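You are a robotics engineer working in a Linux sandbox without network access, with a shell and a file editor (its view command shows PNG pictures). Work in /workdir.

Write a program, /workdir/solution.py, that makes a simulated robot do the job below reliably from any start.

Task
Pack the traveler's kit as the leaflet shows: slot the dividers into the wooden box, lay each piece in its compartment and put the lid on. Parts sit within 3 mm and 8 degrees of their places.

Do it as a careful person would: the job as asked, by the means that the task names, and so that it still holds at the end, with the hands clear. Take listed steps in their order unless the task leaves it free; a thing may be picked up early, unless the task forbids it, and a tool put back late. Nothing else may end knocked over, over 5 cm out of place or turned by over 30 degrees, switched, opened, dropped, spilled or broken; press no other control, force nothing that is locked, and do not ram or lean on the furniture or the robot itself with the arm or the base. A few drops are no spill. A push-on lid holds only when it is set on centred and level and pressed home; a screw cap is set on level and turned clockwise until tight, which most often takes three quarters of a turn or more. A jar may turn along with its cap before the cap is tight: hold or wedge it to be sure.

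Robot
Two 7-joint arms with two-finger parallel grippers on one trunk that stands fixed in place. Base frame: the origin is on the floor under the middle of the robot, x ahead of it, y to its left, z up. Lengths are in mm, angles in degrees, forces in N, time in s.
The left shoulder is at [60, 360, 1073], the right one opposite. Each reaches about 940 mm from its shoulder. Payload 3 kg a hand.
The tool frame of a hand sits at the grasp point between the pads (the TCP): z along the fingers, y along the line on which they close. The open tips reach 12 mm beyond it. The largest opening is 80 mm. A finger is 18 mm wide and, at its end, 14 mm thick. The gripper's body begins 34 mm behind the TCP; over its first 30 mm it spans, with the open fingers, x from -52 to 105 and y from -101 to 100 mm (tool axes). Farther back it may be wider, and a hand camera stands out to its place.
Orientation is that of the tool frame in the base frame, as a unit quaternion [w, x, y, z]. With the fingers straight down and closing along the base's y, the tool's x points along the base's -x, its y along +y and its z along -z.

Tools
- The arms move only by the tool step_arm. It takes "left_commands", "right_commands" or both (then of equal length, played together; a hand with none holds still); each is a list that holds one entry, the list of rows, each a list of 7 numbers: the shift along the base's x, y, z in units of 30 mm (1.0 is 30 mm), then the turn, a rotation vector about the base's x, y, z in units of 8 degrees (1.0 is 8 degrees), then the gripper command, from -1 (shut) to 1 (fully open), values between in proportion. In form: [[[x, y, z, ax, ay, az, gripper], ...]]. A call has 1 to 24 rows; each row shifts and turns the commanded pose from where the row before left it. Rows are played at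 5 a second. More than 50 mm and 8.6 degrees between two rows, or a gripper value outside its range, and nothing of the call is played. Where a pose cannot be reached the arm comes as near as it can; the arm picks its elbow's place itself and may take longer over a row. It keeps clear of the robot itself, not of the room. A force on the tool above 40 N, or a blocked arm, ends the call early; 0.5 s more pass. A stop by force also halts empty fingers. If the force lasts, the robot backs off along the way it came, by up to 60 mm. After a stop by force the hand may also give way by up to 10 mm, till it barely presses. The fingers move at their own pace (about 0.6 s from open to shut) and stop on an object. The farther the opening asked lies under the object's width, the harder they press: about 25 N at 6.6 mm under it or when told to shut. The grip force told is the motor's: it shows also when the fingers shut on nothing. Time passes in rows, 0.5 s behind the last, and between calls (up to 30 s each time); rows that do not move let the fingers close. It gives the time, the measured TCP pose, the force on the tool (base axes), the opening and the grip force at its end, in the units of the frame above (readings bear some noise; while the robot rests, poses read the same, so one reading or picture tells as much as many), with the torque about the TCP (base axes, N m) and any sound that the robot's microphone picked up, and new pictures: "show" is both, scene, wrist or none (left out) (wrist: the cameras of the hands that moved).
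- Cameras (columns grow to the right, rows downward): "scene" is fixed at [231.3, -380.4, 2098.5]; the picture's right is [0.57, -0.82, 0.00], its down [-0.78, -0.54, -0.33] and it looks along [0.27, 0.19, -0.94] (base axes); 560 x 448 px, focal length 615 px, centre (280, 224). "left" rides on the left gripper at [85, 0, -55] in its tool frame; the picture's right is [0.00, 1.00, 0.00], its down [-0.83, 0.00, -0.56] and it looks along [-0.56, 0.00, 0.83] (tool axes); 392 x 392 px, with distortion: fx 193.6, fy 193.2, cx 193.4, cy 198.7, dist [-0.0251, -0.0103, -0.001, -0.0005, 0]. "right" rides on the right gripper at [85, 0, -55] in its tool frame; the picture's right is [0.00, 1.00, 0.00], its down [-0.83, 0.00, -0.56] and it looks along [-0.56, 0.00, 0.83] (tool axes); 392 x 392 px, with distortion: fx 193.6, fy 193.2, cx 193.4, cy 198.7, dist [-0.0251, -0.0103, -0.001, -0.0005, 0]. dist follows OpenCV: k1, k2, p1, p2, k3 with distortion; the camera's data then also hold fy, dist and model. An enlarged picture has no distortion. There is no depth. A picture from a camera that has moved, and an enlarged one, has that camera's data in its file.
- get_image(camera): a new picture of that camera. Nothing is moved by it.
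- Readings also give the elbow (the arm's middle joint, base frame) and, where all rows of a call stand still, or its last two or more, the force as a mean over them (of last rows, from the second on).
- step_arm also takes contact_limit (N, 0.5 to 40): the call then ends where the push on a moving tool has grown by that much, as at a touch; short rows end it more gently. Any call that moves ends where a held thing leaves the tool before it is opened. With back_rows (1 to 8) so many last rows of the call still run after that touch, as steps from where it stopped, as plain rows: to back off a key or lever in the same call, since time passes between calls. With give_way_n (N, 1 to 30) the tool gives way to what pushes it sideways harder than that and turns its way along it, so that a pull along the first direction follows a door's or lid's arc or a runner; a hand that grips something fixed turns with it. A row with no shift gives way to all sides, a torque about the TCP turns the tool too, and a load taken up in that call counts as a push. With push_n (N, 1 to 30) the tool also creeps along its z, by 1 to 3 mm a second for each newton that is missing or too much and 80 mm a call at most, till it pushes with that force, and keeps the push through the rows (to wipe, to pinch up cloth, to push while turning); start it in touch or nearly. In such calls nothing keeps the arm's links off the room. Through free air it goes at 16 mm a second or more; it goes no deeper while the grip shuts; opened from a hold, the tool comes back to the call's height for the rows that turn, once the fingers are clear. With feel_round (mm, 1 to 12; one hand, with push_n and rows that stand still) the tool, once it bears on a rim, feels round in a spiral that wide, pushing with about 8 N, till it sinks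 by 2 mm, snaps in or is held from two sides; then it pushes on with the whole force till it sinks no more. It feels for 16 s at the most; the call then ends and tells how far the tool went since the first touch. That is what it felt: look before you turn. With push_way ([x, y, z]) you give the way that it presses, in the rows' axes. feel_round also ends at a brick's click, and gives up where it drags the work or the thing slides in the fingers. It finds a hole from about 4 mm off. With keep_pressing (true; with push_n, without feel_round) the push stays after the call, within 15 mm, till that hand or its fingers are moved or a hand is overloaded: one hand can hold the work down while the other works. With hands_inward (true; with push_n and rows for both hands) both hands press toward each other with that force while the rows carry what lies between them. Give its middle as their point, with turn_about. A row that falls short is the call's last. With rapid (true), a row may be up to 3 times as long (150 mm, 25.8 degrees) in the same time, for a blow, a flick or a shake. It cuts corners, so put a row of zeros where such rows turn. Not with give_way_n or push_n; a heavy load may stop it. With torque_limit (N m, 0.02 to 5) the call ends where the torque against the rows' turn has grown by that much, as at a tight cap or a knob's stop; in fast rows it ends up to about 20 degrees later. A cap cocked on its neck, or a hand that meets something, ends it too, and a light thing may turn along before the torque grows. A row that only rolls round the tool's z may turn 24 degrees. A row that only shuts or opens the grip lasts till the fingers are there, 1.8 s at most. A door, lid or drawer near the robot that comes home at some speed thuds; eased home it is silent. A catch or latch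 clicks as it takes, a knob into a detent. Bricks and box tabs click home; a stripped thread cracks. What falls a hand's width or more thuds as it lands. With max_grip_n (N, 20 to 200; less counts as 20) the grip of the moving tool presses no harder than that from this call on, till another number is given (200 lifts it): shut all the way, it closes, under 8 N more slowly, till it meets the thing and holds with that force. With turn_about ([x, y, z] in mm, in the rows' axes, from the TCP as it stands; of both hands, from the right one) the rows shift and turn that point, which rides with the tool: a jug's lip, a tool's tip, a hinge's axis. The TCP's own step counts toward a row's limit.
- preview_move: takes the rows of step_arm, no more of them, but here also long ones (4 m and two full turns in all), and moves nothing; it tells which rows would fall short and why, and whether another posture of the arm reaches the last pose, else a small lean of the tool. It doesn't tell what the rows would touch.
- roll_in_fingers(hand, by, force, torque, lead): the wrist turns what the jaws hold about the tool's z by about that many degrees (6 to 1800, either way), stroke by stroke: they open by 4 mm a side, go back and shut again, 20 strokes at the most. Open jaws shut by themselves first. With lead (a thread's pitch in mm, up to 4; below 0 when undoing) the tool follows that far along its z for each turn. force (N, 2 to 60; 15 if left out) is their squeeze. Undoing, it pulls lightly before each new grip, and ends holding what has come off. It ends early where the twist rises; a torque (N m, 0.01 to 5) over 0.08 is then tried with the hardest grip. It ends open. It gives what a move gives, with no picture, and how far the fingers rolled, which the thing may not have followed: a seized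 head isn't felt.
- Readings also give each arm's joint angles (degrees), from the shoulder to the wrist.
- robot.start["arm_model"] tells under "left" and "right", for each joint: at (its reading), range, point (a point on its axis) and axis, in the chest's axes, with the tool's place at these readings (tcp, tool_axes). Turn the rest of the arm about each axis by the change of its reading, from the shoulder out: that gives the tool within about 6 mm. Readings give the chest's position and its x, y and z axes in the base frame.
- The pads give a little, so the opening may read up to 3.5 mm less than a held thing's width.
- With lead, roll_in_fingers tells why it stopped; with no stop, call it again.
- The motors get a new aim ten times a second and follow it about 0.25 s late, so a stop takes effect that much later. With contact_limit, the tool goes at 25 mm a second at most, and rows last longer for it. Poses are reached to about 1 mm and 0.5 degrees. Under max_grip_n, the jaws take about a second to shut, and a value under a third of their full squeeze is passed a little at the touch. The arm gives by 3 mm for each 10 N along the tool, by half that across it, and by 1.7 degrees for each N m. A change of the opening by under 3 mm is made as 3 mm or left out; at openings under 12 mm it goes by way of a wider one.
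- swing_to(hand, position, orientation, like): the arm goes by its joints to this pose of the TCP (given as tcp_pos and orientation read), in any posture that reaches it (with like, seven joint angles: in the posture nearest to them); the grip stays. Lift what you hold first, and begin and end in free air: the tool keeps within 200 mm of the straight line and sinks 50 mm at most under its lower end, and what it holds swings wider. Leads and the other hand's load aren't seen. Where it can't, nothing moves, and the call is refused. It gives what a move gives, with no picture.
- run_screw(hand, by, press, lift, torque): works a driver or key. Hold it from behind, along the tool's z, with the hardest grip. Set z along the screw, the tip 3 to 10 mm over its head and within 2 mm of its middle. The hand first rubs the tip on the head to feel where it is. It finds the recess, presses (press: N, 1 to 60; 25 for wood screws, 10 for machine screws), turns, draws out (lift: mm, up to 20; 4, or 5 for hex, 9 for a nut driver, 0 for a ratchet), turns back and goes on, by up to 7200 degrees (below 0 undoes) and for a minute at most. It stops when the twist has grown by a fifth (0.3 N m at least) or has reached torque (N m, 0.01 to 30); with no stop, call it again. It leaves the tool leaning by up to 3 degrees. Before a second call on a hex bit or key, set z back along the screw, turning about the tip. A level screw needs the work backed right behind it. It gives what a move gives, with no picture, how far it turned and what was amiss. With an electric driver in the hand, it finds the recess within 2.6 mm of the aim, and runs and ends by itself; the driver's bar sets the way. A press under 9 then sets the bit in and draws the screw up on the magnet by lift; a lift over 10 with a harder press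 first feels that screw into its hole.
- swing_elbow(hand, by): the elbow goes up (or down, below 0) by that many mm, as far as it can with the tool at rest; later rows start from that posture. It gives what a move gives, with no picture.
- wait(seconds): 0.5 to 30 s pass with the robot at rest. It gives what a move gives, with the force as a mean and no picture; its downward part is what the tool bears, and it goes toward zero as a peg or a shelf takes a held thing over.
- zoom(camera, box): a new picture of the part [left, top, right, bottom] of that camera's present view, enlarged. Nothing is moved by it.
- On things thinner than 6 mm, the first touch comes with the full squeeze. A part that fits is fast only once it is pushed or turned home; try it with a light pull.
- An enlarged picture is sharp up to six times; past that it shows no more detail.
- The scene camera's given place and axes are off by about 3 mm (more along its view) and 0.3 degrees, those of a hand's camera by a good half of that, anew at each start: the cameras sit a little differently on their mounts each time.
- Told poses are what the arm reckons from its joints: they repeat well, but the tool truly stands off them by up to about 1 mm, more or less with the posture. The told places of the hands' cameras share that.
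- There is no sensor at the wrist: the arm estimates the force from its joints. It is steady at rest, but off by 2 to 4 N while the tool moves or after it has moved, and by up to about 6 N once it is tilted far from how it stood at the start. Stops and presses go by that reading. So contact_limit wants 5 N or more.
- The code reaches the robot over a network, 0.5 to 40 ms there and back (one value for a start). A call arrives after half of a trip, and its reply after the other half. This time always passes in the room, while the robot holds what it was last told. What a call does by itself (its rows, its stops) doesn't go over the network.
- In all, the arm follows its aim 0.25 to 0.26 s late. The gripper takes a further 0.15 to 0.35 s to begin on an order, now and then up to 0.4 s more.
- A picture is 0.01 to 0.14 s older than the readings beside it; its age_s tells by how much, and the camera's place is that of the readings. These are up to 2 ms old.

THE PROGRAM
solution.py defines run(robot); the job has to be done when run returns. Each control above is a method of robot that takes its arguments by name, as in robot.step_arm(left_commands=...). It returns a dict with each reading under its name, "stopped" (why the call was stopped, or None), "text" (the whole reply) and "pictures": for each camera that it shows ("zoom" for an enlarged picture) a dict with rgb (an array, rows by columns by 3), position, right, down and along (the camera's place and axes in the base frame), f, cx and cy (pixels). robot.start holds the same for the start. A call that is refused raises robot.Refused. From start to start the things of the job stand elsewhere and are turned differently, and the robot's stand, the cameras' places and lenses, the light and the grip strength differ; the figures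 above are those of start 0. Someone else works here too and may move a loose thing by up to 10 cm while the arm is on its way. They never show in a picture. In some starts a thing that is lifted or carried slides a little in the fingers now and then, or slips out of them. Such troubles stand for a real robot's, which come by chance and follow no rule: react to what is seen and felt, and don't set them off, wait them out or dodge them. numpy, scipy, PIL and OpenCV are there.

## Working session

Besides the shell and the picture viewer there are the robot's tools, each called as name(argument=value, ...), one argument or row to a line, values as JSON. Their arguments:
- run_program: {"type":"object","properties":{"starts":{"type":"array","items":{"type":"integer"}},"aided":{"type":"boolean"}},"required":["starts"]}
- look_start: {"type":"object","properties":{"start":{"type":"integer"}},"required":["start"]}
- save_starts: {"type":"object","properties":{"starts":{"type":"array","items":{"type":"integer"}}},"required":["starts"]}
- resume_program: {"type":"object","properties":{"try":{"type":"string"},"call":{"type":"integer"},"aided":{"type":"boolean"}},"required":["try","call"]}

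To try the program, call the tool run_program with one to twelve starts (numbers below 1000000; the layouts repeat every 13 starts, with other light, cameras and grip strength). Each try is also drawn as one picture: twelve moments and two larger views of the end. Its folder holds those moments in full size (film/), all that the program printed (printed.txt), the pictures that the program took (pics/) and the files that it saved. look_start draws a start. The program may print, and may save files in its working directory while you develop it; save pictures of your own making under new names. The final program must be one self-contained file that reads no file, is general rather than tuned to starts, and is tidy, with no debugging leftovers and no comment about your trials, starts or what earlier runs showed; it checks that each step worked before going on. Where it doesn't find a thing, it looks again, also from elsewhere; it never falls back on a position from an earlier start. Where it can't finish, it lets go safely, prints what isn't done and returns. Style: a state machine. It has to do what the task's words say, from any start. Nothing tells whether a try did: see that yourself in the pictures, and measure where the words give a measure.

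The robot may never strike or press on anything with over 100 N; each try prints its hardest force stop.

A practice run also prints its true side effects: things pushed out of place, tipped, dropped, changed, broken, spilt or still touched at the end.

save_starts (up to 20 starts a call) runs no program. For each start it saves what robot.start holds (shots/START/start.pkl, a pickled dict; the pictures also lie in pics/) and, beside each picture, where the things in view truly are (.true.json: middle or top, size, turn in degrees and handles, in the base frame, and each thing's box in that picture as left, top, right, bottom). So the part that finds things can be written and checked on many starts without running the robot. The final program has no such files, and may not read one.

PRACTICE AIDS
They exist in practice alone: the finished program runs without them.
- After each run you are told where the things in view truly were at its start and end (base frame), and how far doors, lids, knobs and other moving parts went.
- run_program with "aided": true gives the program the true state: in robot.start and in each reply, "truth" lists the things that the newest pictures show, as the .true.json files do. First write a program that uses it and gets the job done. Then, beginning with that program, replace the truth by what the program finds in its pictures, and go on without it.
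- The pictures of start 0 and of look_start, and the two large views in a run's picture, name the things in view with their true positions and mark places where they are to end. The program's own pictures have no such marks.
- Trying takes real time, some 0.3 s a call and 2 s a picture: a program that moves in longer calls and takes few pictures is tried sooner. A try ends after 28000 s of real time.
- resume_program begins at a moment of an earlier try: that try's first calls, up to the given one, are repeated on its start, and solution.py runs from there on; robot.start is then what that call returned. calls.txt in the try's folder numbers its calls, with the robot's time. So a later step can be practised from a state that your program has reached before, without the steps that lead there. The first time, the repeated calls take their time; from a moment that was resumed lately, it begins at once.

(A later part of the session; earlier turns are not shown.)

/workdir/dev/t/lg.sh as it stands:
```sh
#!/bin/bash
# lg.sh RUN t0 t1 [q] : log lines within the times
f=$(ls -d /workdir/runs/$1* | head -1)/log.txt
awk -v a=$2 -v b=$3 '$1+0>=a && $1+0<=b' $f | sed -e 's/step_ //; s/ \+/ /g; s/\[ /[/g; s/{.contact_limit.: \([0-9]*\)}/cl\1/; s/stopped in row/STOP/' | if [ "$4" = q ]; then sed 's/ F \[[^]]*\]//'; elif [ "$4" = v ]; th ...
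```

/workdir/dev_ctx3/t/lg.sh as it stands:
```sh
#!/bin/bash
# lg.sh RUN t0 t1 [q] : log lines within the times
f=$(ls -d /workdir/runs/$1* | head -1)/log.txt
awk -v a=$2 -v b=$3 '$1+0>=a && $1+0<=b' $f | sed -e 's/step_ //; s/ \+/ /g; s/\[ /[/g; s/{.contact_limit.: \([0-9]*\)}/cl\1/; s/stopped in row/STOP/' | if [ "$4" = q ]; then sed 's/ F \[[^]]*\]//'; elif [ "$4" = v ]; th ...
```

View /workdir/runs/020_start6/film.png

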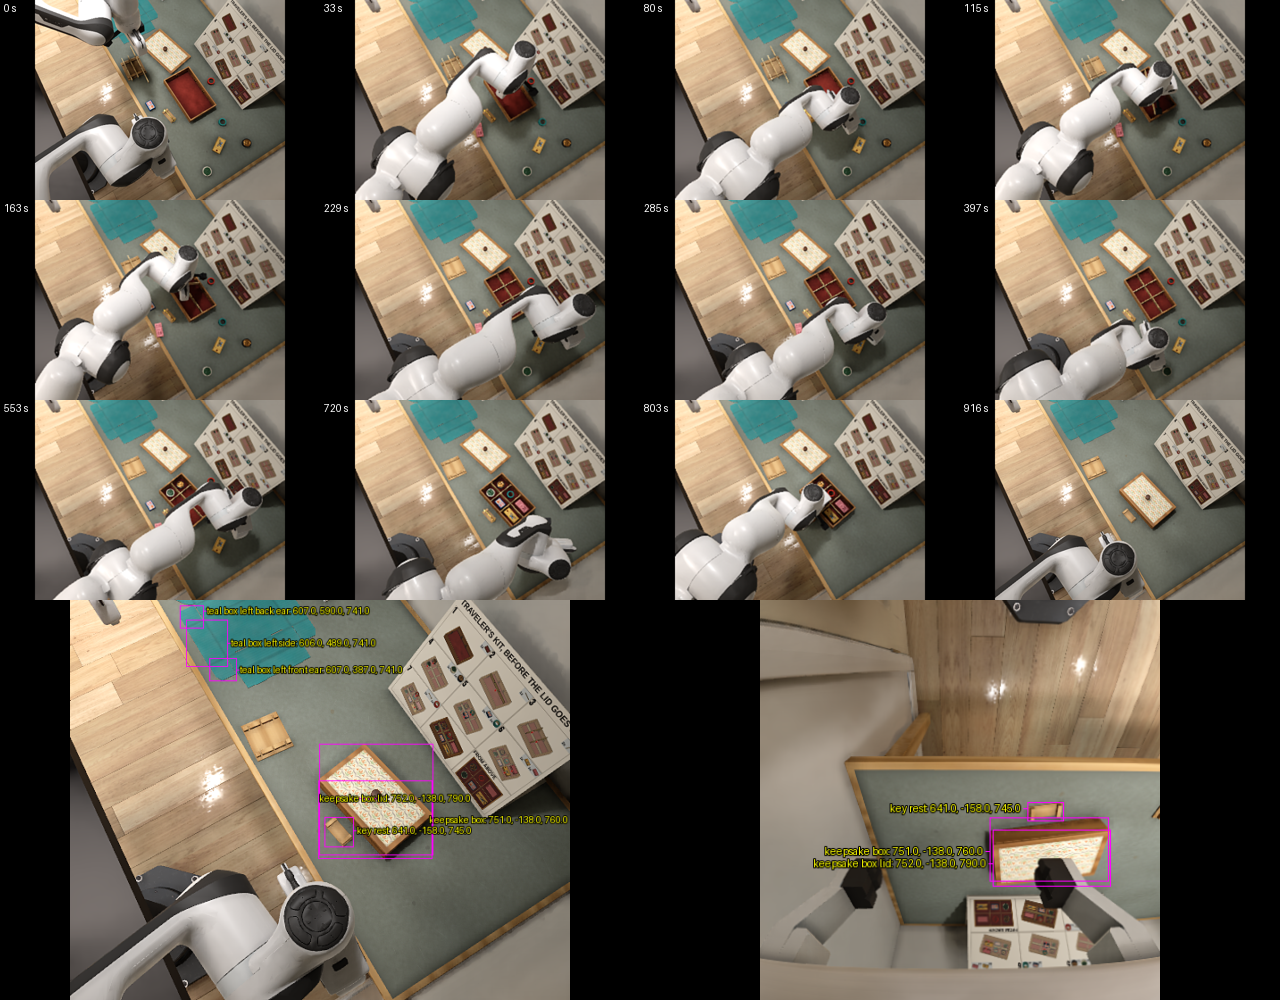

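```bash
cd /workdir && cat dev/t/leaf.py | head -60; W=230 dev/t/lg.sh 020_start6 715 790
```

```text
import sys,glob,cv2,json,numpy as np
from scipy.optimize import minimize
def load(n):
    j=json.load(open(f'/workdir/runs/004_start2/pics/{n}_zoom.json')); im=cv2.imread(f'/workdir/runs/004_start2/pics/{n}_zoom.png')[...,::-1]
    K=np.array([[j['f'],0,j['cx']],[0,j['f'],j['cy']],[0,0,1]]); return im,K
im,K=load('005')
src=np.float32([[118.5,-73.5],[-118.5,-73.5],[-118.5,73.5],[118.5,73.5]])
dst=(np.float32([(98,123),(705,146),(703,523),(77,509)])+.5)/2-.5
g=im.mean(2).astype(np.float32)
def samp(g,H,P):
    u=cv2.perspectiveTransform(np.float32(P)[None],H); return cv2.remap(g,u,None,cv2.INTER_CUBIC)[0]
t=np.linspace(.05,.95,200)[:,None]
P=np.vstack([src[i]*(1-t)+src[(i+1)%4]*t for i in range(4)])
S=7
X,Y=np.meshgrid(np.arange(-122,122,1/S),np.arange(77,-77,-1/S))
H=cv2.getPerspectiveTransform(src,dst)
out=np.zeros((*X.shape,3),np.uint8)
for n in ('005','006','007','008','009'):
    i2,K2=load(n); H2=K2@np.linalg.inv(K)@H
    u=cv2.perspectiveTransform(np.float32(np.stack([X,Y],-1)),H2)
    ok=((u>1)&(u<390)).all(-1); r=cv2.remap(i2,u,None,cv2.INTER_CUBIC)
    out[ok]=r[ok]
G=np.log(out.mean(2)+10)
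def prof(axis,c0,c1):
    if axis=='x': p=G[(Y[:,0]>c0)&(Y[:,0]<c1)].mean(0); c=X[0]
    else: p=G[:,(X[0]>c0)&(X[0]<c1)].mean(1); c=Y[:,0]
    d=cv2.GaussianBlur(p[None],(0,0),6)[0]-cv2.GaussianBlur(p[None],(0,0),1.2)[0]
    i=[k for k in range(1,len(d)-1) if d[k]>d[k-1] and d[k]>=d[k+1] and d[k]>0.06]
    print(axis,c0,c1,np.round(c[i],1).tolist())
prof('x',-35.5,-33.5);prof('x',-50,-48);prof('x',-21,-19);prof('x',33,36);prof('x',45,48)
prof('y',-81,-78);prof('y',-12,-9);prof('y',10,11.5);prof('y',50,52);prof('y',38.5,39.5);prof('y',99,101)
cv2.imwrite('/workdir/view/a.png',(255*(out[...,::-1]/255.)**.7).astype(np.uint8))
 715.1 #497 r n14 [769.7, -367.8, 830.7] yaw 6.0 lean 25.4 w 31.8 F [2.4, 0.2, 0.8] 
 718.0 #498 r n12 [769.8, -373.0, 831.1] yaw -67.7 lean 27.2 w 31.8 F [0.2, -0.2, 2.8] 
 720.3 #499 r n9 [770.1, -376.8, 830.9] yaw -123.5 lean 28.8 w 31.8 F [0.2, 1.5, 3.0] 
 724.7 #500 r n24 [768.5, -377.1, 815.5] yaw -22.6 lean 28.9 w 31.8 F [1.7, 0.4, 3.1] 
 725.4 #501 r n24 [767.8, -376.5, 815.8] yaw -21.6 lean 28.9 w 31.8 F [1.9, 0.3, 3.2] 
 726.9 #502 r n9 [762.6, -376.2, 814.6] yaw -11.3 lean 28.4 w 31.8 F [1.0, -0.5, 1.6] 
 728.6 #503 r n5 [761.6, -375.9, 800.5] yaw -11.3 lean 28.4 w 31.8 F [2.1, -0.3, 2.3] cl6 
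 730.3 #504 r n3 [761.3, -375.8, 799.5] yaw -11.3 lean 28.4 w 44.8 F [1.7, -0.3, 2.5] 
 730.3 STATE choose red tape
 731.8 #505 r n4 [760.1, -376.4, 917.9] yaw -11.3 lean 28.4 w 44.8 F [1.0, -0.2, 2.6] 
 733.6 #506 swing r n0 [772.5, -447.7, 861.6] yaw 15.2 lean 22.7 w 44.8 F [1.9, -0.8, 1.1] stopped (right hand): the arm was blocked (forearm on something outside); the commanded pose is now the measured one 
 734.4 #507 r n3 [772.2, -445.0, 861.6] yaw 15.2 lean 23.5 w 44.8 F [3.0, -1.0, 0.8] 
 735.8 #508 swing r n0 [775.6, -451.3, 848.4] yaw 25.1 lean 22.3 w 44.8 F [1.4, 3.5, 2.2] stopped (right hand): the force on the tool passed its limit at 40 N (the readings are from after the stop); the commanded pose is now the m
 736.7 #509 r n9 [774.3, -447.7, 849.3] yaw 20.6 lean 23.0 w 44.8 F [2.5, 5.2, 2.7] 
 738.0 #510 swing r n0 [783.0, -456.2, 842.0] yaw 32.6 lean 19.9 w 44.8 F [1.4, 0.6, 2.3] stopped (right hand): the arm was blocked (forearm on something outside); the commanded pose is now the measured one 
 739.6 #511 r n12 [784.9, -442.7, 844.5] yaw 12.8 lean 20.8 w 44.8 F [1.4, 0.0, 3.3] STOP 6 (right hand): the force on the tool passed its limit at 40 N (the readings are from after the stop); the commanded pose is now the measure
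 739.6 SETBACK the right arm was stopped: STOP 6 (right hand): the force on the tool passed its limit at 40 N (the readings are from after the stop); the commanded pose is now the measured one
 739.6 >> Setback: the right arm was stopped: STOP 6 (right hand): the force on the tool passed its limit at 40 N (the readings are from after the stop); the commanded pose is now the measured one.
 739.6 STATE recover red tape
 740.4 #512 r n1 [784.8, -441.9, 843.4] yaw 12.3 lean 21.2 w 44.8 F [1.7, 0.8, 2.1] 
 741.1 #513 r n1 [784.7, -441.9, 843.5] yaw 12.4 lean 21.2 w 44.8 F [1.8, 0.8, 1.8] 
 741.1 STATE survey red tape
 742.2 #514 r n8 [783.4, -442.0, 905.4] yaw 12.1 lean 20.9 w 79.9 F [2.3, 2.1, 2.5] 
 742.2 REFUSED swing_to it found no way there; nothing moved
 743.4 #515 r n3 [783.1, -355.5, 905.1] yaw 12.5 lean 17.8 w 79.9 F [0.4, -0.3, 2.2] 
 743.4 REFUSED swing_to it found no way there; nothing moved
 745.5 #516 r n8 [665.7, -143.4, 905.2] yaw 26.4 lean 7.8 w 79.9 F [0.5, 0.0, 2.1] 
 746.8 #517 swing r n0 [667.0, -143.1, 1084.7] yaw 26.8 lean 8.2 w 79.9 F [1.2, 0.4, 1.8] 
 748.7 #518 r n7 [568.3, 36.9, 1084.6] yaw 37.7 lean 0.0 w 79.9 F [0.1, -0.4, 1.9] 
 750.0 #519 swing r n0 [568.0, 36.7, 1084.8] yaw 37.9 lean 0.2 w 79.9 F [1.2, -0.7, 0.8] 
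 752.2 #521 r n8 [673.2, -160.2, 1084.8] yaw 18.1 lean 0.3 w 79.9 F [0.6, 0.2, 2.9] 
 754.9 #523 r n7 [704.7, -356.1, 1085.2] yaw -1.8 lean 0.1 w 79.9 F [0.2, -0.1, 1.7] 
 756.2 #524 swing r n0 [705.1, -355.5, 1086.0] yaw -2.1 lean 0.3 w 79.9 F [0.3, 1.3, 1.8] 
 757.1 #525 r n1 [704.7, -381.7, 1084.7] yaw -2.1 lean 0.3 w 79.9 F [-0.1, 0.6, 1.0] 
 757.1 fit112 box v[96, 97, 98] q0.98 [752.4 -139.1 740.1] 99.6/0.0 moved [0.8 -0.5 0.1] 0.6 err [1.4 -1.1 0.1] 179.6 tilt 0
 757.1 fit113 lid v[96, 97, 98] q1.00 [806.7 151.7 740. ] 102.9/0.0 moved [1.5 -1. 0. ] 0.9 err [1.7 -0.3 -10.5] 179.9 tilt 0
 757.1 fit114 divider rest v[96, 97, 98] q0.77 [616.4 149.9 740. ] 85.2/0.0 moved [4. -2.2 0. ] -1.8 
 757.1 fit115 red tape v[96, 97, 98] q0.82 [757.2 -374.4 740. ] 0.0/0.0 moved [1.2 -0.4 0. ] 0.0 err [1.2 -1.4 0.5] 86.0 tilt 0
 757.1 fit116 key rest v[96, 97, 98] q0.80 [642.4 -158.6 740. ] 99.8/0.0 moved [1.2 -0.8 0. ] -5.2 err [1.4 -0.6 0.5] 179.8 tilt 0
 757.1 STATE choose red tape
 762.1 #527 r n4 [802.3, -375.1, 1085.0] yaw -1.1 lean 0.2 w 79.9 F [0.9, -0.6, 1.3] 
 764.2 #528 r n7 [801.8, -374.7, 880.7] yaw -1.1 lean 0.2 w 79.9 F [0.4, -0.5, 1.0] 
 764.2 ident117 red tape v[99] q0.93 [757.1 -374.2 740. ] 0.0/0.0 moved [-0.1 0.3 0. ] 0.0 err [1.1 -1.2 0.5] 86.0 tilt 0
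 764.2 STATE plan_packing red tape
 764.2 STATE fetch red tape
 766.3 #530 r n1 [802.3, -355.5, 880.6] yaw -1.1 lean 0.2 w 44.8 F [1.2, 0.4, 1.3] 
 768.5 #531 r n8 [756.7, -356.1, 880.0] yaw 44.9 lean 0.2 w 44.8 F [-0.1, 0.7, 1.2] 
 769.6 #532 swing r n0 [757.0, -355.7, 880.3] yaw 44.9 lean 0.0 w 44.8 F [0.0, 1.1, 1.5] 
 770.3 #533 r n1 [757.4, -373.8, 880.4] yaw 45.0 lean 0.1 w 44.8 F [-0.1, 1.3, 1.5] 
 771.2 #534 r n2 [757.8, -374.0, 828.9] yaw 45.0 lean 0.1 w 44.8 F [-0.1, 0.7, 1.3] 
 771.2 fit118 red tape v[100] q0.97 [757.1 -373.8 740. ] 0.0/0.0 moved [-0. 0.4 0. ] 0.0 err [1.1 -0.8 0.5] 86.0 tilt 0
 772.6 #536 r n4 [757.4, -373.7, 776.7] yaw 44.9 lean 0.2 w 44.8 F [0.6, 0.3, 1.2] 
 774.4 #537 r n6 [757.5, -373.9, 758.8] yaw 44.9 lean 0.2 w 44.8 F [0.2, -0.2, 1.8] cl10 
 776.0 #538 r n1 [757.6, -373.9, 758.8] yaw 44.9 lean 0.2 w 32.2 F [0.3, -0.3, 1.7] 
 776.0 held119 red tape v[101] q0.85 [760.4 -371.7 737.8] -0.0/1.5 moved [3. 2.4 -2.2] -0.0 err [3.3 2.2 -2.7] 87.0 tilt 0
 776.0 slip xyz [-3.4 -0.4 2.2] pitch -1.5
 777.4 #540 r n4 [757.2, -373.8, 773.8] yaw 44.9 lean 0.2 w 32.2 F [1.3, 1.2, 0.9] 
 777.4 STATE lay red tape
 778.5 #541 r n3 [756.9, -374.0, 826.8] yaw 44.9 lean 0.1 w 32.2 F [0.2, 1.3, 1.6] 
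 779.3 #542 r n1 [757.0, -356.7, 828.1] yaw 44.9 lean 0.2 w 32.2 F [0.8, 0.9, 0.1] 
 782.4 #543 r n13 [785.3, -123.2, 828.7] yaw -35.2 lean 0.1 w 32.2 F [-1.0, 0.1, 0.8] 
 783.4 #544 swing r n0 [784.7, -122.7, 827.6] yaw -35.7 lean 0.2 w 32.2 F [-0.5, 1.4, 1.9] 
 783.4 held120 red tape v[102] q0.85 [787.9 -124.9 806.8] -80.7/1.5 moved [-0.1 0.6 0.2] 0.0 err [3.8 -2.8 -1.7] 90.3 tilt 0
 783.4 slip xyz [-0.3 0.5 -0.2] pitch -0.1
 783.4 fit121 box v[103] q0.82 [752.1 -138.8 740.2] -80.5/0.0 moved [-0.3 -0.2 0.2] -0.1 err [1.1 -0.8 0.2] -0.5 tilt 0
 784.8 #547 r n3 [784.6, -122.7, 807.5] yaw -35.7 lean 0.2 w 32.2 F [-1.1, 0.3, 1.2] 
 787.1 #548 r n9 [784.5, -122.7, 779.7] yaw -35.7 lean 0.2 w 32.2 F [0.6, -0.1, 2.2] cl6 
 788.6 #549 r n3 [784.7, -122.6, 780.1] yaw -35.6 lean 0.3 w 36.3 F [0.8, -0.3, 2.5] 
 790.0 #550 r n4 [784.3, -123.1, 805.4] yaw -35.6 lean 0.1 w 36.3 F [1.3, -0.2, 1.0] 
 790.0 STATE choose red tape
 790.0 STATE verify red tape
```

```bash
cd /workdir && W=150 dev/t/lg.sh 020_start6 668 737 q; echo; W=170 dev/t/lg.sh 020_start7 540 590 q
```

```text
 668.0 #465 r n10 [729.5, -212.7, 777.4] yaw -80.6 lean 0.2 w 34.0 q [21, 48, -9, 93, 11, 40, 87, -271] cl6 
 669.6 #466 r n3 [729.6, -212.7, 777.5] yaw -80.6 lean 0.2 w 36.3 q [21, 48, -9, 93, 11, 40, 87, -271] 
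 671.0 #467 r n4 [729.6, -213.0, 802.6] yaw -80.7 lean 0.2 w 36.3 q [21, 45, -10, 94, 10, 42, 87, -273] 
 671.0 STATE choose manila tags
 671.0 STATE verify manila tags
 671.7 #468 r n1 [729.3, -212.9, 827.7] yaw -80.7 lean 0.2 w 36.3 q [21, 42, -10, 94, 10, 44, 87, -275] 
 672.6 #469 r n2 [729.6, -212.8, 879.5] yaw -80.6 lean 0.2 w 79.9 q [22, 37, -11, 95, 9, 49, 88, -280] 
 674.8 #470 r n8 [753.7, -207.7, 880.1] yaw -30.2 lean 0.2 w 79.9 q [14, 41, -2, 87, 1, 52, 42, -297] 
 676.7 #471 r n7 [772.9, -203.3, 879.3] yaw 12.6 lean 0.1 w 79.9 q [8, 45, 6, 80, -5, 55, 2, -312] 
 677.8 #472 swing r n0 [774.1, -203.2, 879.8] yaw 12.5 lean 0.3 w 79.9 q [19, 45, -8, 80, 7, 55, -4, -282] 
 677.8 fit108 box v[92] q0.87 [752.3 -138.5 739.9] -80.5/0.0 moved [-0.6 0.1 -0.1] -0.1 err [1.3 -0.5 -0.1] -0.5 tilt 0
 677.8 fit109 manila tags v[93] q0.79 [730.2 -212.2 744.9] -80.7/0.0 moved [0. 0.5 0. ] -0.2 err [1.2 -0.2 0.3] 0.3 tilt 0
 677.8 off manila tags [0. 0.5 0. ] -0.2 lean 0.0
 677.8 STATE choose manila tags
 679.2 #475 r n3 [773.7, -203.3, 968.3] yaw 12.5 lean 0.2 w 79.9 q [19, 39, -8, 78, 6, 64, -3, -288] 
 680.1 #476 r n2 [799.1, -147.9, 968.8] yaw 16.1 lean 0.0 w 79.9 q [20, 49, -7, 60, 5, 71, -2, -269] 
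 680.1 ident110 red tape v[94] q0.98 [912.9 -114.6 740. ] 0.0/0.0 moved [-0.4 0.3 0. ] 0.0 err [1.9 -1.6 0.5] -125.0 tilt 0
 680.1 STATE plan_packing red tape
 680.1 STATE plan_clearing red tape
 680.1 STATE fetch red tape
 682.9 #478 r n10 [803.4, -138.0, 968.9] yaw 73.4 lean 5.7 w 45.1 q [18, 56, 0, 47, -5, 81, -55, -267] 
 685.8 #479 r n12 [807.1, -124.9, 968.6] yaw 149.8 lean 13.3 w 45.1 q [13, 45, 10, 69, -20, 59, -121, -284] 
 687.0 #480 swing r n0 [807.4, -125.3, 968.7] yaw 149.7 lean 13.1 w 45.1 q [24, 45, -7, 69, -6, 58, -127, -255] 
 689.1 #481 r n8 [809.9, -117.0, 968.3] yaw -159.7 lean 18.1 w 45.1 q [11, 41, 9, 80, -8, 42, -178, -297] 
 690.1 #482 swing r n0 [809.7, -117.4, 969.0] yaw -159.9 lean 18.1 w 45.1 q [21, 40, -4, 80, 5, 42, -185, -270] 
 691.4 #483 r n3 [905.0, -117.4, 968.7] yaw -159.8 lean 32.6 w 45.1 q [16, 57, -1, 58, 5, 33, -188, -274] 
 693.0 #484 r n5 [906.0, -117.7, 831.6] yaw -159.8 lean 32.8 w 45.1 q [17, 72, -1, 51, 7, 25, -189, -269] 
 693.0 fit111 red tape v[95] q0.99 [912.5 -113.4 740. ] 0.0/0.0 moved [-0.4 1.2 0. ] 0.0 err [1.5 -0.4 0.5] -125.0 tilt 0
 694.4 #486 r n4 [905.0, -116.4, 779.6] yaw -159.8 lean 32.8 w 45.1 q [16, 81, 0, 42, 6, 25, -188, -270] 
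 696.1 #487 r n6 [905.4, -116.2, 762.1] yaw -159.8 lean 32.8 w 45.1 q [16, 87, 0, 33, 5, 27, -188, -271] cl10 
 697.7 #488 r n1 [905.6, -116.3, 762.0] yaw -159.8 lean 33.1 w 31.8 q [16, 86, 0, 34, 6, 27, -188, -272] 
 699.1 #489 r n4 [905.2, -116.4, 776.5] yaw -159.7 lean 33.1 w 31.8 q [16, 82, 0, 41, 6, 25, -188, -270] 
 699.1 STATE stage red tape
 700.2 #490 r n3 [905.3, -116.8, 830.9] yaw -159.8 lean 33.0 w 31.8 q [16, 71, 1, 51, 5, 24, -188, -271] 
 701.7 #491 r n5 [810.1, -116.5, 830.9] yaw -160.0 lean 17.9 w 31.8 q [20, 53, -3, 79, 5, 30, -185, -260] 
 704.9 #492 r n13 [772.8, -356.0, 831.5] yaw -177.7 lean 18.2 w 31.8 q [7, 41, -6, 102, 13, 19, -191, -337] 
 707.5 #493 r n10 [772.9, -360.5, 830.1] yaw 120.5 lean 20.5 w 31.8 q [35, 52, -38, 95, 17, 34, -122, -235] 
 709.0 #494 swing r n0 [772.2, -360.6, 831.0] yaw 120.4 lean 20.5 w 31.8 q [15, 44, -15, 95, -15, 34, -104, -307] 
 712.1 #495 r n13 [772.0, -365.1, 831.5] yaw 38.0 lean 24.1 w 31.8 q [15, 64, -22, 55, 6, 83, -38, -307] 
 713.3 #496 swing r n0 [772.1, -365.4, 830.9] yaw 37.7 lean 24.1 w 31.8 q [8, 62, -8, 54, -6, 84, -33, -330] 
 715.1 #497 r n14 [769.7, -367.8, 830.7] yaw 6.0 lean 25.4 w 31.8 q [2, 80, -7, 22, 4, 104, -7, -360] 
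 718.0 #498 r n12 [769.8, -373.0, 831.1] yaw -67.7 lean 27.2 w 31.8 q [-6, 53, -1, 73, 27, 69, 47, -394] 
 720.3 #499 r n9 [770.1, -376.8, 830.9] yaw -123.5 lean 28.8 w 31.8 q [-1, 42, -2, 98, 51, 31, 78, -369] 
 724.7 #500 r n24 [768.5, -377.1, 815.5] yaw -22.6 lean 28.9 w 31.8 q [-6, 79, 3, 26, 10, 101, 16, -390] 
 725.4 #501 r n24 [767.8, -376.5, 815.8] yaw -21.6 lean 28.9 w 31.8 q [-6, 79, 3, 26, 9, 101, 16, -389] 
 726.9 #502 r n9 [762.6, -376.2, 814.6] yaw -11.3 lean 28.4 w 31.8 q [-6, 81, 8, 22, 1, 104, 8, -380] 
 728.6 #503 r n5 [761.6, -375.9, 800.5] yaw -11.3 lean 28.4 w 31.8 q [-6, 77, 7, 31, 1, 99, 7, -383] cl6 
 730.3 #504 r n3 [761.3, -375.8, 799.5] yaw -11.3 lean 28.4 w 44.8 q [-6, 78, 7, 31, 1, 99, 7, -383] 
 730.3 STATE choose red tape
 731.8 #505 r n4 [760.1, -376.4, 917.9] yaw -11.3 lean 28.4 w 44.8 q [-6, 72, 8, 23, 1, 112, 9, -382] 
 733.6 #506 swing r n0 [772.5, -447.7, 861.6] yaw 15.2 lean 22.7 w 44.8 q [-14, 70, 20, 36, -18, 98, -19, -412] stopped (right hand): the arm was bloc
 734.4 #507 r n3 [772.2, -445.0, 861.6] yaw 15.2 lean 23.5 w 44.8 q [-12, 76, 20, 24, -18, 104, -20, -398] 
 735.8 #508 swing r n0 [775.6, -451.3, 848.4] yaw 25.1 lean 22.3 w 44.8 q [-13, 75, 20, 29, -19, 100, -30, -406] stopped (right hand): the force on th
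 736.7 #509 r n9 [774.3, -447.7, 849.3] yaw 20.6 lean 23.0 w 44.8 q [-12, 78, 20, 24, -17, 103, -27, -402] 

 541.1 #421 r n14 [809.7, -352.6, 955.5] yaw 80.8 lean 9.3 w 44.9 q [3, 45, -1, 68, -9, 69, -75, -346] 
 544.3 #422 r n13 [809.8, -351.8, 955.9] yaw 160.2 lean 18.2 w 44.9 q [-8, 35, 11, 91, -21, 39, -146, -379] 
 545.5 #423 swing r n0 [810.3, -352.2, 956.2] yaw 160.1 lean 17.9 w 44.9 q [6, 35, -6, 91, -5, 38, -155, -341] 
 547.2 #424 r n5 [925.0, -454.0, 956.5] yaw 160.1 lean 36.0 w 44.9 q [-1, 54, -8, 65, -8, 27, -158, -375] 
 548.5 #425 r n4 [925.4, -453.8, 831.3] yaw 160.1 lean 36.0 w 44.9 q [0, 68, -10, 59, -6, 19, -156, -375] 
 548.5 fit110 red tape v[92] q0.92 [934.1 -455.8 740. ] 0.0/0.0 moved [1.2 0.7 0. ] 0.0 err [1.1 2.2 0.5] 34.0 tilt 0
 549.9 #427 r n4 [925.9, -453.4, 775.4] yaw 160.1 lean 36.0 w 44.9 q [-1, 77, -10, 51, -7, 18, -154, -379] 
 551.7 #428 r n6 [926.0, -453.4, 756.9] yaw 160.1 lean 36.0 w 44.9 q [-1, 81, -9, 46, -7, 19, -154, -382] cl10 
 553.3 #429 r n1 [926.3, -453.0, 757.1] yaw 160.1 lean 36.0 w 32.3 q [-1, 81, -9, 46, -7, 19, -154, -381] 
 554.6 #430 r n4 [926.8, -453.1, 773.0] yaw 160.1 lean 36.0 w 32.3 q [-1, 78, -9, 49, -7, 19, -154, -380] 
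 554.6 STATE stage red tape
 555.8 #431 r n3 [926.3, -453.5, 830.4] yaw 160.1 lean 35.9 w 32.3 q [-1, 68, -8, 58, -8, 19, -155, -378] 
 557.9 #432 r n8 [809.4, -352.2, 830.7] yaw 160.1 lean 18.1 w 32.3 q [6, 46, -6, 91, -6, 26, -152, -339] 
 559.2 #433 r n4 [809.9, -351.2, 831.3] yaw 179.4 lean 17.8 w 32.3 q [-4, 46, 5, 92, -8, 24, -174, -372] 
 560.2 #434 swing r n0 [810.2, -351.7, 831.1] yaw 179.5 lean 17.9 w 32.3 q [2, 46, -1, 92, 1, 24, -179, -354] 
 562.7 #435 r n10 [810.0, -356.9, 831.1] yaw 117.6 lean 21.1 w 32.3 q [27, 54, -30, 83, 7, 40, -113, -263] 
 564.0 #436 swing r n0 [810.2, -357.0, 831.5] yaw 117.8 lean 21.1 w 32.3 q [12, 50, -11, 83, -17, 41, -101, -316] 
 566.7 #437 r n13 [808.7, -361.7, 831.1] yaw 52.5 lean 24.2 w 32.3 q [10, 78, -17, 28, -1, 91, -49, -330] 
 566.7 REFUSED swing_to it found no way there; nothing moved
 567.5 #438 r n14 [807.7, -361.5, 830.5] yaw 52.1 lean 24.3 w 32.3 q [10, 78, -17, 28, -1, 91, -49, -329] 
 567.5 REFUSED swing_to it found no way there; nothing moved
 568.2 #439 r n12 [806.5, -362.0, 830.7] yaw 51.0 lean 24.3 w 32.3 q [10, 77, -17, 28, -1, 92, -48, -330] 
 568.2 REFUSED swing_to it found no way there; nothing moved
 569.2 #440 r n9 [803.0, -361.9, 831.0] yaw 47.6 lean 24.2 w 32.3 q [9, 79, -17, 26, 0, 94, -45, -333] 
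 572.9 #441 swing r n0 [843.2, -392.0, 798.9] yaw 135.4 lean 33.2 w 32.3 q [-14, 58, 18, 77, -68, 38, -89, -407] stopped (right hand): the arm was blocked (forearm on som
 574.0 #442 r n3 [844.9, -392.1, 755.6] yaw 135.4 lean 33.9 w 32.3 q [-12, 64, 16, 73, -70, 36, -86, -403] 
 575.1 #443 r n5 [845.8, -392.3, 755.6] yaw 135.4 lean 34.0 w 32.3 q [-12, 63, 15, 73, -70, 35, -86, -402] cl6 STOP 3 (right hand): the force on the tool changed by as mu
 576.0 #444 r n1 [845.9, -392.2, 756.5] yaw 135.4 lean 34.0 w 32.3 q [-12, 63, 15, 73, -70, 36, -86, -402] cl6 
 577.3 #445 r n3 [845.8, -392.2, 756.5] yaw 135.4 lean 34.0 w 45.4 q [-12, 63, 15, 74, -70, 36, -86, -402] 
 577.3 STATE choose red tape
 578.7 #446 r n4 [845.3, -392.5, 879.0] yaw 135.5 lean 34.0 w 45.4 q [-14, 49, 19, 82, -63, 40, -93, -406] 
 580.1 #447 swing r n0 [844.5, -392.4, 879.7] yaw 135.9 lean 34.3 w 45.4 q [3, 47, -5, 84, -43, 30, -102, -351] 
 582.2 #448 r n8 [814.3, -355.7, 880.3] yaw 174.5 lean 20.3 w 45.4 q [-19, 44, 22, 92, -33, 29, -153, -419] STOP 8 (right hand): the arm was blocked (forearm on something
 582.2 SETBACK the right arm was stopped: STOP 8 (right hand): the arm was blocked (forearm on something outside); the commanded pose is now the measured one
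 582.2 >> Setback: the right arm was stopped: STOP 8 (right hand): the arm was blocked (forearm on something outside); the commanded pose is now the measured one.
 582.2 STATE recover red tape
 583.0 #449 r n1 [814.3, -355.7, 880.4] yaw 174.4 lean 20.3 w 45.4 q [-19, 44, 22, 92, -33, 29, -153, -419] 
 583.7 #450 r n1 [814.3, -355.7, 880.4] yaw 174.4 lean 20.3 w 45.4 q [-19, 44, 22, 92, -33, 29, -153, -419] 
 583.7 STATE survey red tape
 584.5 #451 r n7 [814.0, -355.7, 883.4] yaw 174.5 lean 20.3 w 79.9 q [-19, 44, 22, 92, -32, 29, -154, -419] STOP 2 (right hand): the arm was blocked; the commanded pose i
 584.5 SETBACK the right arm was stopped: STOP 2 (right hand): the arm was blocked; the commanded pose is now the measured one
 584.5 >> Setback: the right arm was stopped: STOP 2 (right hand): the arm was blocked; the commanded pose is now the measured one.
 584.5 STATE recover red tape
 585.3 #452 r n1 [814.0, -355.3, 883.0] yaw 174.4 lean 20.3 w 79.9 q [-19, 44, 22, 92, -32, 29, -153, -419] 
 586.0 #453 r n1 [814.1, -355.2, 883.1] yaw 174.4 lean 20.3 w 79.9 q [-19, 44, 22, 92, -32, 29, -153, -419] 
 586.0 STATE survey red tape
 587.9 #454 r n7 [814.2, -354.7, 1085.2] yaw 174.5 lean 20.2 w 79.9 q [-24, 30, 31, 86, -22, 50, -162, -408] 
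 589.9 #455 swing r n0 [814.0, -355.4, 1085.0] yaw 174.6 lean 20.3 w 79.9 q [10, 27, -12, 86, 5, 47, -176, -338] 
```

```bash
cd /workdir && grep -E "^ *(43[6-9]|44[01])\b" runs/020_start7/calls.txt | cut -c1-400; head -3 runs/020_start7/calls.txt | cut -c1-200; grep -rn "short" dev/x*.py dev/e*.py | head -5; grep -l "fell short\|falls short" -r runs --include=*.txt | head
```

```text
436 564.0 s swing_to
437 566.7 s step_arm
438 567.5 s step_arm
439 568.2 s step_arm
440 569.2 s step_arm
441 572.9 s swing_to
1 1.3 s step_arm
2 4.0 s step_arm
3 4.7 s step_arm
dev/x1.py:5:    if s.name != 'second short divider':
dev/e6.py:4:    for t in robot.start['truth'] if isinstance(robot.start['truth'],list) else robot.start['truth']['things']: T[t['name']+(str(round(t['centre'][0])) if 'short' in t['name'] else '')]=t
dev/e6.py:20:            if 'short' not in t['name']: T[t['name']]=t
dev/e6.py:32:        if n in('keepsake box','leaflet','key rest','divider rest') or 'teal box' in n or 'short' in n: continue
```

```bash
cd /workdir && W=200 dev/t/lg.sh 020_start7 588 645 v; echo; W=200 dev/t/lg.sh 020_start7 436 500 v
```

```text
 603.6 fit111 box v[93, 94, 95] q0.86 [770.4 -124.9 739.9] 106.3/0.0 moved [-0.5 1.8 -0.1] 1.3 err [-0.6 1.1 -0.1] -179.7 tilt 0
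 603.6 fit112 lid v[93, 94, 95] q0.82 [791.3 139.7 740. ] 96.9/0.0 moved [1.6 -1.5 0. ] 0.9 err [-0.7 1.7 -10.5] 179.9 tilt 0
 603.6 fit113 divider rest v[93, 94, 95] q0.74 [609.4 138.9 740. ] 84.1/0.0 moved [3. -1.1 0. ] 0.1 
 603.6 fit114 red tape v[93, 94, 95] q0.79 [851.7 -396.8 740. ] 0.0/0.0 moved [1.7 1.2 0. ] 0.0 err [0.7 1.2 0.5] 59.0 tilt 0
 603.6 fit115 key rest v[93, 94, 95] q0.71 [596.7 -64.1 740. ] 114.3/0.0 moved [1.5 -1.3 0. ] 1.8 
 603.6 STATE choose red tape
 611.1 ident116 red tape v[96] q0.97 [851.8 -397.3 740. ] 0.0/0.0 moved [0.1 -0.5 0. ] 0.0 err [0.8 0.7 0.5] 59.0 tilt 0
 611.1 STATE plan_packing red tape
 611.1 STATE fetch red tape
 617.9 fit117 red tape v[97] q0.98 [852.3 -396.8 740. ] 0.0/0.0 moved [0.5 0.5 0. ] 0.0 err [1.3 1.2 0.5] 59.0 tilt 0
 622.8 held118 red tape v[98] q0.87 [854. -394.6 738.4] -0.0/1.2 moved [1.9 2. -1.6] -0.0 err [2.9 4.3 -2.1] 59.0 tilt 0
 622.8 slip xyz [-2.4 0.1 1.6] pitch -1.2
 624.2 STATE lay red tape
 630.0 held119 red tape v[99] q0.86 [802.1 -106.4 807.1] -73.4/1.2 moved [-0.4 -0.1 -0.4] 0.0 err [3. -1.3 -2.4] 59.6 tilt 0
 630.0 slip xyz [0.4 0.2 0.4] pitch -0.0
 630.0 fit120 box v[100] q0.82 [770.9 -125.7 740.2] -73.6/0.0 moved [0.9 0.3 0.2] 0.1 err [-0.1 0.3 0.2] 0.4 tilt 0
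 636.3 STATE choose red tape
 636.3 STATE verify red tape
 640.1 fit121 box v[101] q0.86 [771. -125. 740.3] -73.6/0.0 moved [-0.6 0.2 0.3] 0.0 err [-0. 1. 0.3] 0.4 tilt 0
 640.1 fit122 red tape v[102] q0.99 [798.9 -104.7 760.3] -73.6/0.0 moved [-1.1 -2. 0. ] 0.0 err [-0.1 1.3 0.8] 59.4 tilt 0
 640.1 off red tape [-1.1 -2. 0. ] 0.0 lean 0.0
 640.1 >> 640 red [-1.1 -2. ] 0
 640.1 STATE choose red tape
 641.1 ident123 red tape v[103] q0.99 [798.9 -104.8 760. ] -73.6/0.0 moved [0.1 -0. 0. ] 0.0 err [-0.1 1.2 0.5] 59.4 tilt 0
 641.1 STATE plan_packing red tape
 641.1 STATE plan_clearing red tape
 641.1 SETBACK no way to the red tape was found
 641.1 >> Setback: no way to the red tape was found.
 641.1 STATE recover red tape
 642.9 STATE survey red tape

 439.5 held87 pink tickets v[73] q0.98 [615.6 -362.1 740.2] 22.9/0.0 moved [0.1 0.2 0.2] -0.2 err [0.6 0.9 0.2] -0.1 tilt 0
 439.5 slip xyz [-0.1 0.2 -0.2] pitch 0.0
 440.9 STATE lay pink tickets
 443.7 SETBACK the right arm was stopped: STOP 3 (right hand): the held thing left the tool; the commanded pose is now the measured one
 443.7 >> Setback: the right arm was stopped: STOP 3 (right hand): the held thing left the tool; the commanded pose is now the measured one.
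 443.7 STATE recover pink tickets
 447.0 STATE survey pink tickets
 459.7 fit88 box v[74, 75, 76] q0.97 [769.8 -125. 740.1] 106.3/0.0 moved [-0.4 2.4 0.1] 1.3 err [-0.2 1. 0.1] -179.7 tilt 0
 459.7 fit89 lid v[74, 75, 76] q0.90 [791. 139.5 740. ] 97.1/0.0 moved [1.4 -1.1 0. ] 1.1 err [-1. 1.5 -10.5] -179.9 tilt 0
 459.7 fit90 divider rest v[74, 75, 76] q0.75 [608.9 138.3 740. ] 84.6/0.0 moved [2.3 -0.6 0. ] 0.6 
 459.7 fit91 pink tickets v[74, 75, 76] q0.95 [623.4 -344.5 740. ] 18.1/0.0 moved [-0.7 -0.3 0. ] 3.1 err [-0.6 0.5 0. ] 0.1 tilt 0
 459.7 fit92 red tape v[74, 75, 76] q0.71 [933.4 -455.9 740. ] 0.0/0.0 moved [3.4 0.1 0. ] 0.0 err [0.4 2.1 0.5] 34.0 tilt 0
 459.7 fit93 manila tags v[74, 75, 76] q0.95 [720. -383.8 740. ] 12.9/0.0 moved [1.5 -2.3 0. ] -2.1 err [0. 1.2 0.4] 179.9 tilt 0
 459.7 fit94 key rest v[74, 75, 76] q0.78 [596.3 -64.3 740. ] 114.3/0.0 moved [1.5 -0.9 0. ] 1.8 
 459.7 STATE choose pink tickets
 467.6 sign pink tickets 0.352
 467.6 ident95 pink tickets v[77] q1.00 [623.7 -343.9 740. ] 18.1/0.0 moved [0.4 0.5 0. ] 0.0 err [-0.3 1.1 0. ] 0.1 tilt 0
 467.6 STATE plan_packing pink tickets
 467.6 STATE fetch pink tickets
 469.9 fit96 pink tickets v[78] q0.92 [624.1 -344. 740. ] 18.1/0.0 moved [0.4 -0.2 0. ] 0.0 err [0.1 1. 0. ] 0.1 tilt 0
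 474.7 held97 pink tickets v[79] q0.95 [624. -343.5 740.1] 18.0/0.1 moved [0. 0.5 0.1] 0.0 err [1. 1.5 0.1] -0.0 tilt 0
 474.7 slip xyz [-0.1 0.5 -0.1] pitch 0.1
 476.1 STATE lay pink tickets
 482.1 held98 pink tickets v[80] q0.96 [822.1 -180. 806.6] -73.9/0.3 moved [-0.9 -0.4 0.3] 0.2 err [0.1 1. 0.6] 0.1 tilt 0
 482.1 slip xyz [0.9 -0.4 -0.3] pitch 0.0
 482.1 fit99 box v[81] q0.93 [770. -125.3 740.3] -73.6/0.0 moved [0.4 0.1 0.3] 0.1 err [0. 0.7 0.3] 0.4 tilt 0
 489.0 STATE choose pink tickets
 489.0 STATE verify pink tickets
 495.7 fit100 box v[82] q0.91 [771.1 -125.3 740.3] -73.5/0.0 moved [0.3 1. 0.3] 0.1 err [0.1 0.7 0.3] 0.5 tilt 0
 495.7 fit101 pink tickets v[83] q0.95 [822.7 -180.4 745.3] -73.3/0.0 moved [-1.5 -0.6 0. ] 0.3 err [0.7 0.6 0.3] -0.3 tilt 0
 495.7 off pink tickets [-1.5 -0.6 0. ] 0.3 lean 0.0
 495.7 STATE choose pink tickets
 498.7 sign manila tags -0.218
 498.7 ident102 manila tags v[84] q1.00 [720.6 -383.4 740. ] -167.0/0.0 moved [0.6 0.3 0. ] -179.8 err [0.6 1.6 0.4] 0.0 tilt 0
 498.7 STATE plan_packing manila tags
 498.7 STATE fetch manila tags
```

```bash
cd /workdir && W=170 dev/t/lg.sh 020_start5 385 530 v | grep -v -E "box v|rest v|lid v|tape v|pink|manila|STATE (rec|surv|cho)|>>"; echo; W=170 dev/t/lg.sh 020_start12 420 530 v| grep -v -E " box v|rest v|lid v|tape v|pink|STATE (rec|surv|cho)|>>"
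```

```text
 388.2 STATE stage stamp box
 402.4 sign stamp box 0.106
 402.4 SETBACK the stamp box is not where it was
 428.2 sign stamp box 0.19
 428.2 STATE plan_packing stamp box
 428.2 STATE plan_clearing stamp box
 428.2 STATE fetch stamp box
 433.9 SETBACK the stamp box is not where it was
 461.4 sign stamp box 0.175
 461.4 STATE plan_packing stamp box
 461.4 STATE plan_clearing stamp box
 461.4 STATE fetch stamp box
 480.5 STATE stage stamp box
 501.2 sign stamp box 0.148
 501.2 SETBACK the stamp box is not where it was
 525.1 sign stamp box 0.177
 525.1 STATE plan_packing stamp box
 525.1 STATE fetch stamp box

 427.7 sign manila tags -0.229
 427.7 ident82 manila tags v[74] q0.34 [794.7 -383.6 740. ] -18.1/0.0 moved [1.2 -0.3 0. ] 179.8 err [0.7 0.4 0.4] -0.1 tilt 0
 427.7 SETBACK the manila tags is not where it was
 443.6 fit87 manila tags v[75, 76, 77] q0.89 [795.3 -384.4 740. ] 162.2/0.0 moved [-3.3 -0.5 0. ] -2.8 err [1.3 -0.4 0.4] -179.8 tilt 0
 451.4 sign manila tags -0.212
 451.4 ident89 manila tags v[78] q0.33 [794.6 -383.3 740. ] -18.1/0.0 moved [1. -0.8 0. ] 179.7 err [0.6 0.7 0.4] -0.1 tilt 0
 451.4 SETBACK the manila tags is not where it was
 468.5 fit94 manila tags v[79, 80, 81] q0.88 [795.6 -384.2 740. ] 162.2/0.0 moved [-4. 1.2 0. ] -2.8 err [1.6 -0.2 0.4] -179.8 tilt 0
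 476.5 sign manila tags -0.228
 476.5 ident96 manila tags v[82] q0.31 [794.9 -383.6 740. ] -18.1/0.0 moved [0.9 -0.4 0. ] 179.7 err [0.9 0.4 0.4] -0.1 tilt 0
 476.5 SETBACK the manila tags is not where it was
 492.4 fit101 manila tags v[83, 84, 85] q0.88 [795.3 -384.3 740. ] 162.2/0.0 moved [-3.3 -0.5 0. ] -2.8 err [1.3 -0.3 0.4] -179.8 tilt 0
 500.2 sign manila tags -0.201
 500.2 ident103 manila tags v[86] q0.36 [794.9 -383.5 740. ] -18.1/0.0 moved [0.7 -0.7 0. ] 179.6 err [0.9 0.5 0.4] -0.1 tilt 0
 500.2 SETBACK the manila tags is not where it was
 516.0 fit108 manila tags v[87, 88, 89] q0.88 [795.6 -384.5 740. ] 162.2/0.0 moved [-3.6 -0.4 0. ] -2.8 err [1.6 -0.5 0.4] -179.8 tilt 0
 523.9 sign manila tags -0.224
 523.9 ident110 manila tags v[90] q0.55 [795.1 -383.5 740. ] -18.1/0.0 moved [0.8 -0.8 0. ] 179.7 err [1.1 0.5 0.4] -0.1 tilt 0
 523.9 STATE plan_packing manila tags
 523.9 STATE fetch manila tags
```

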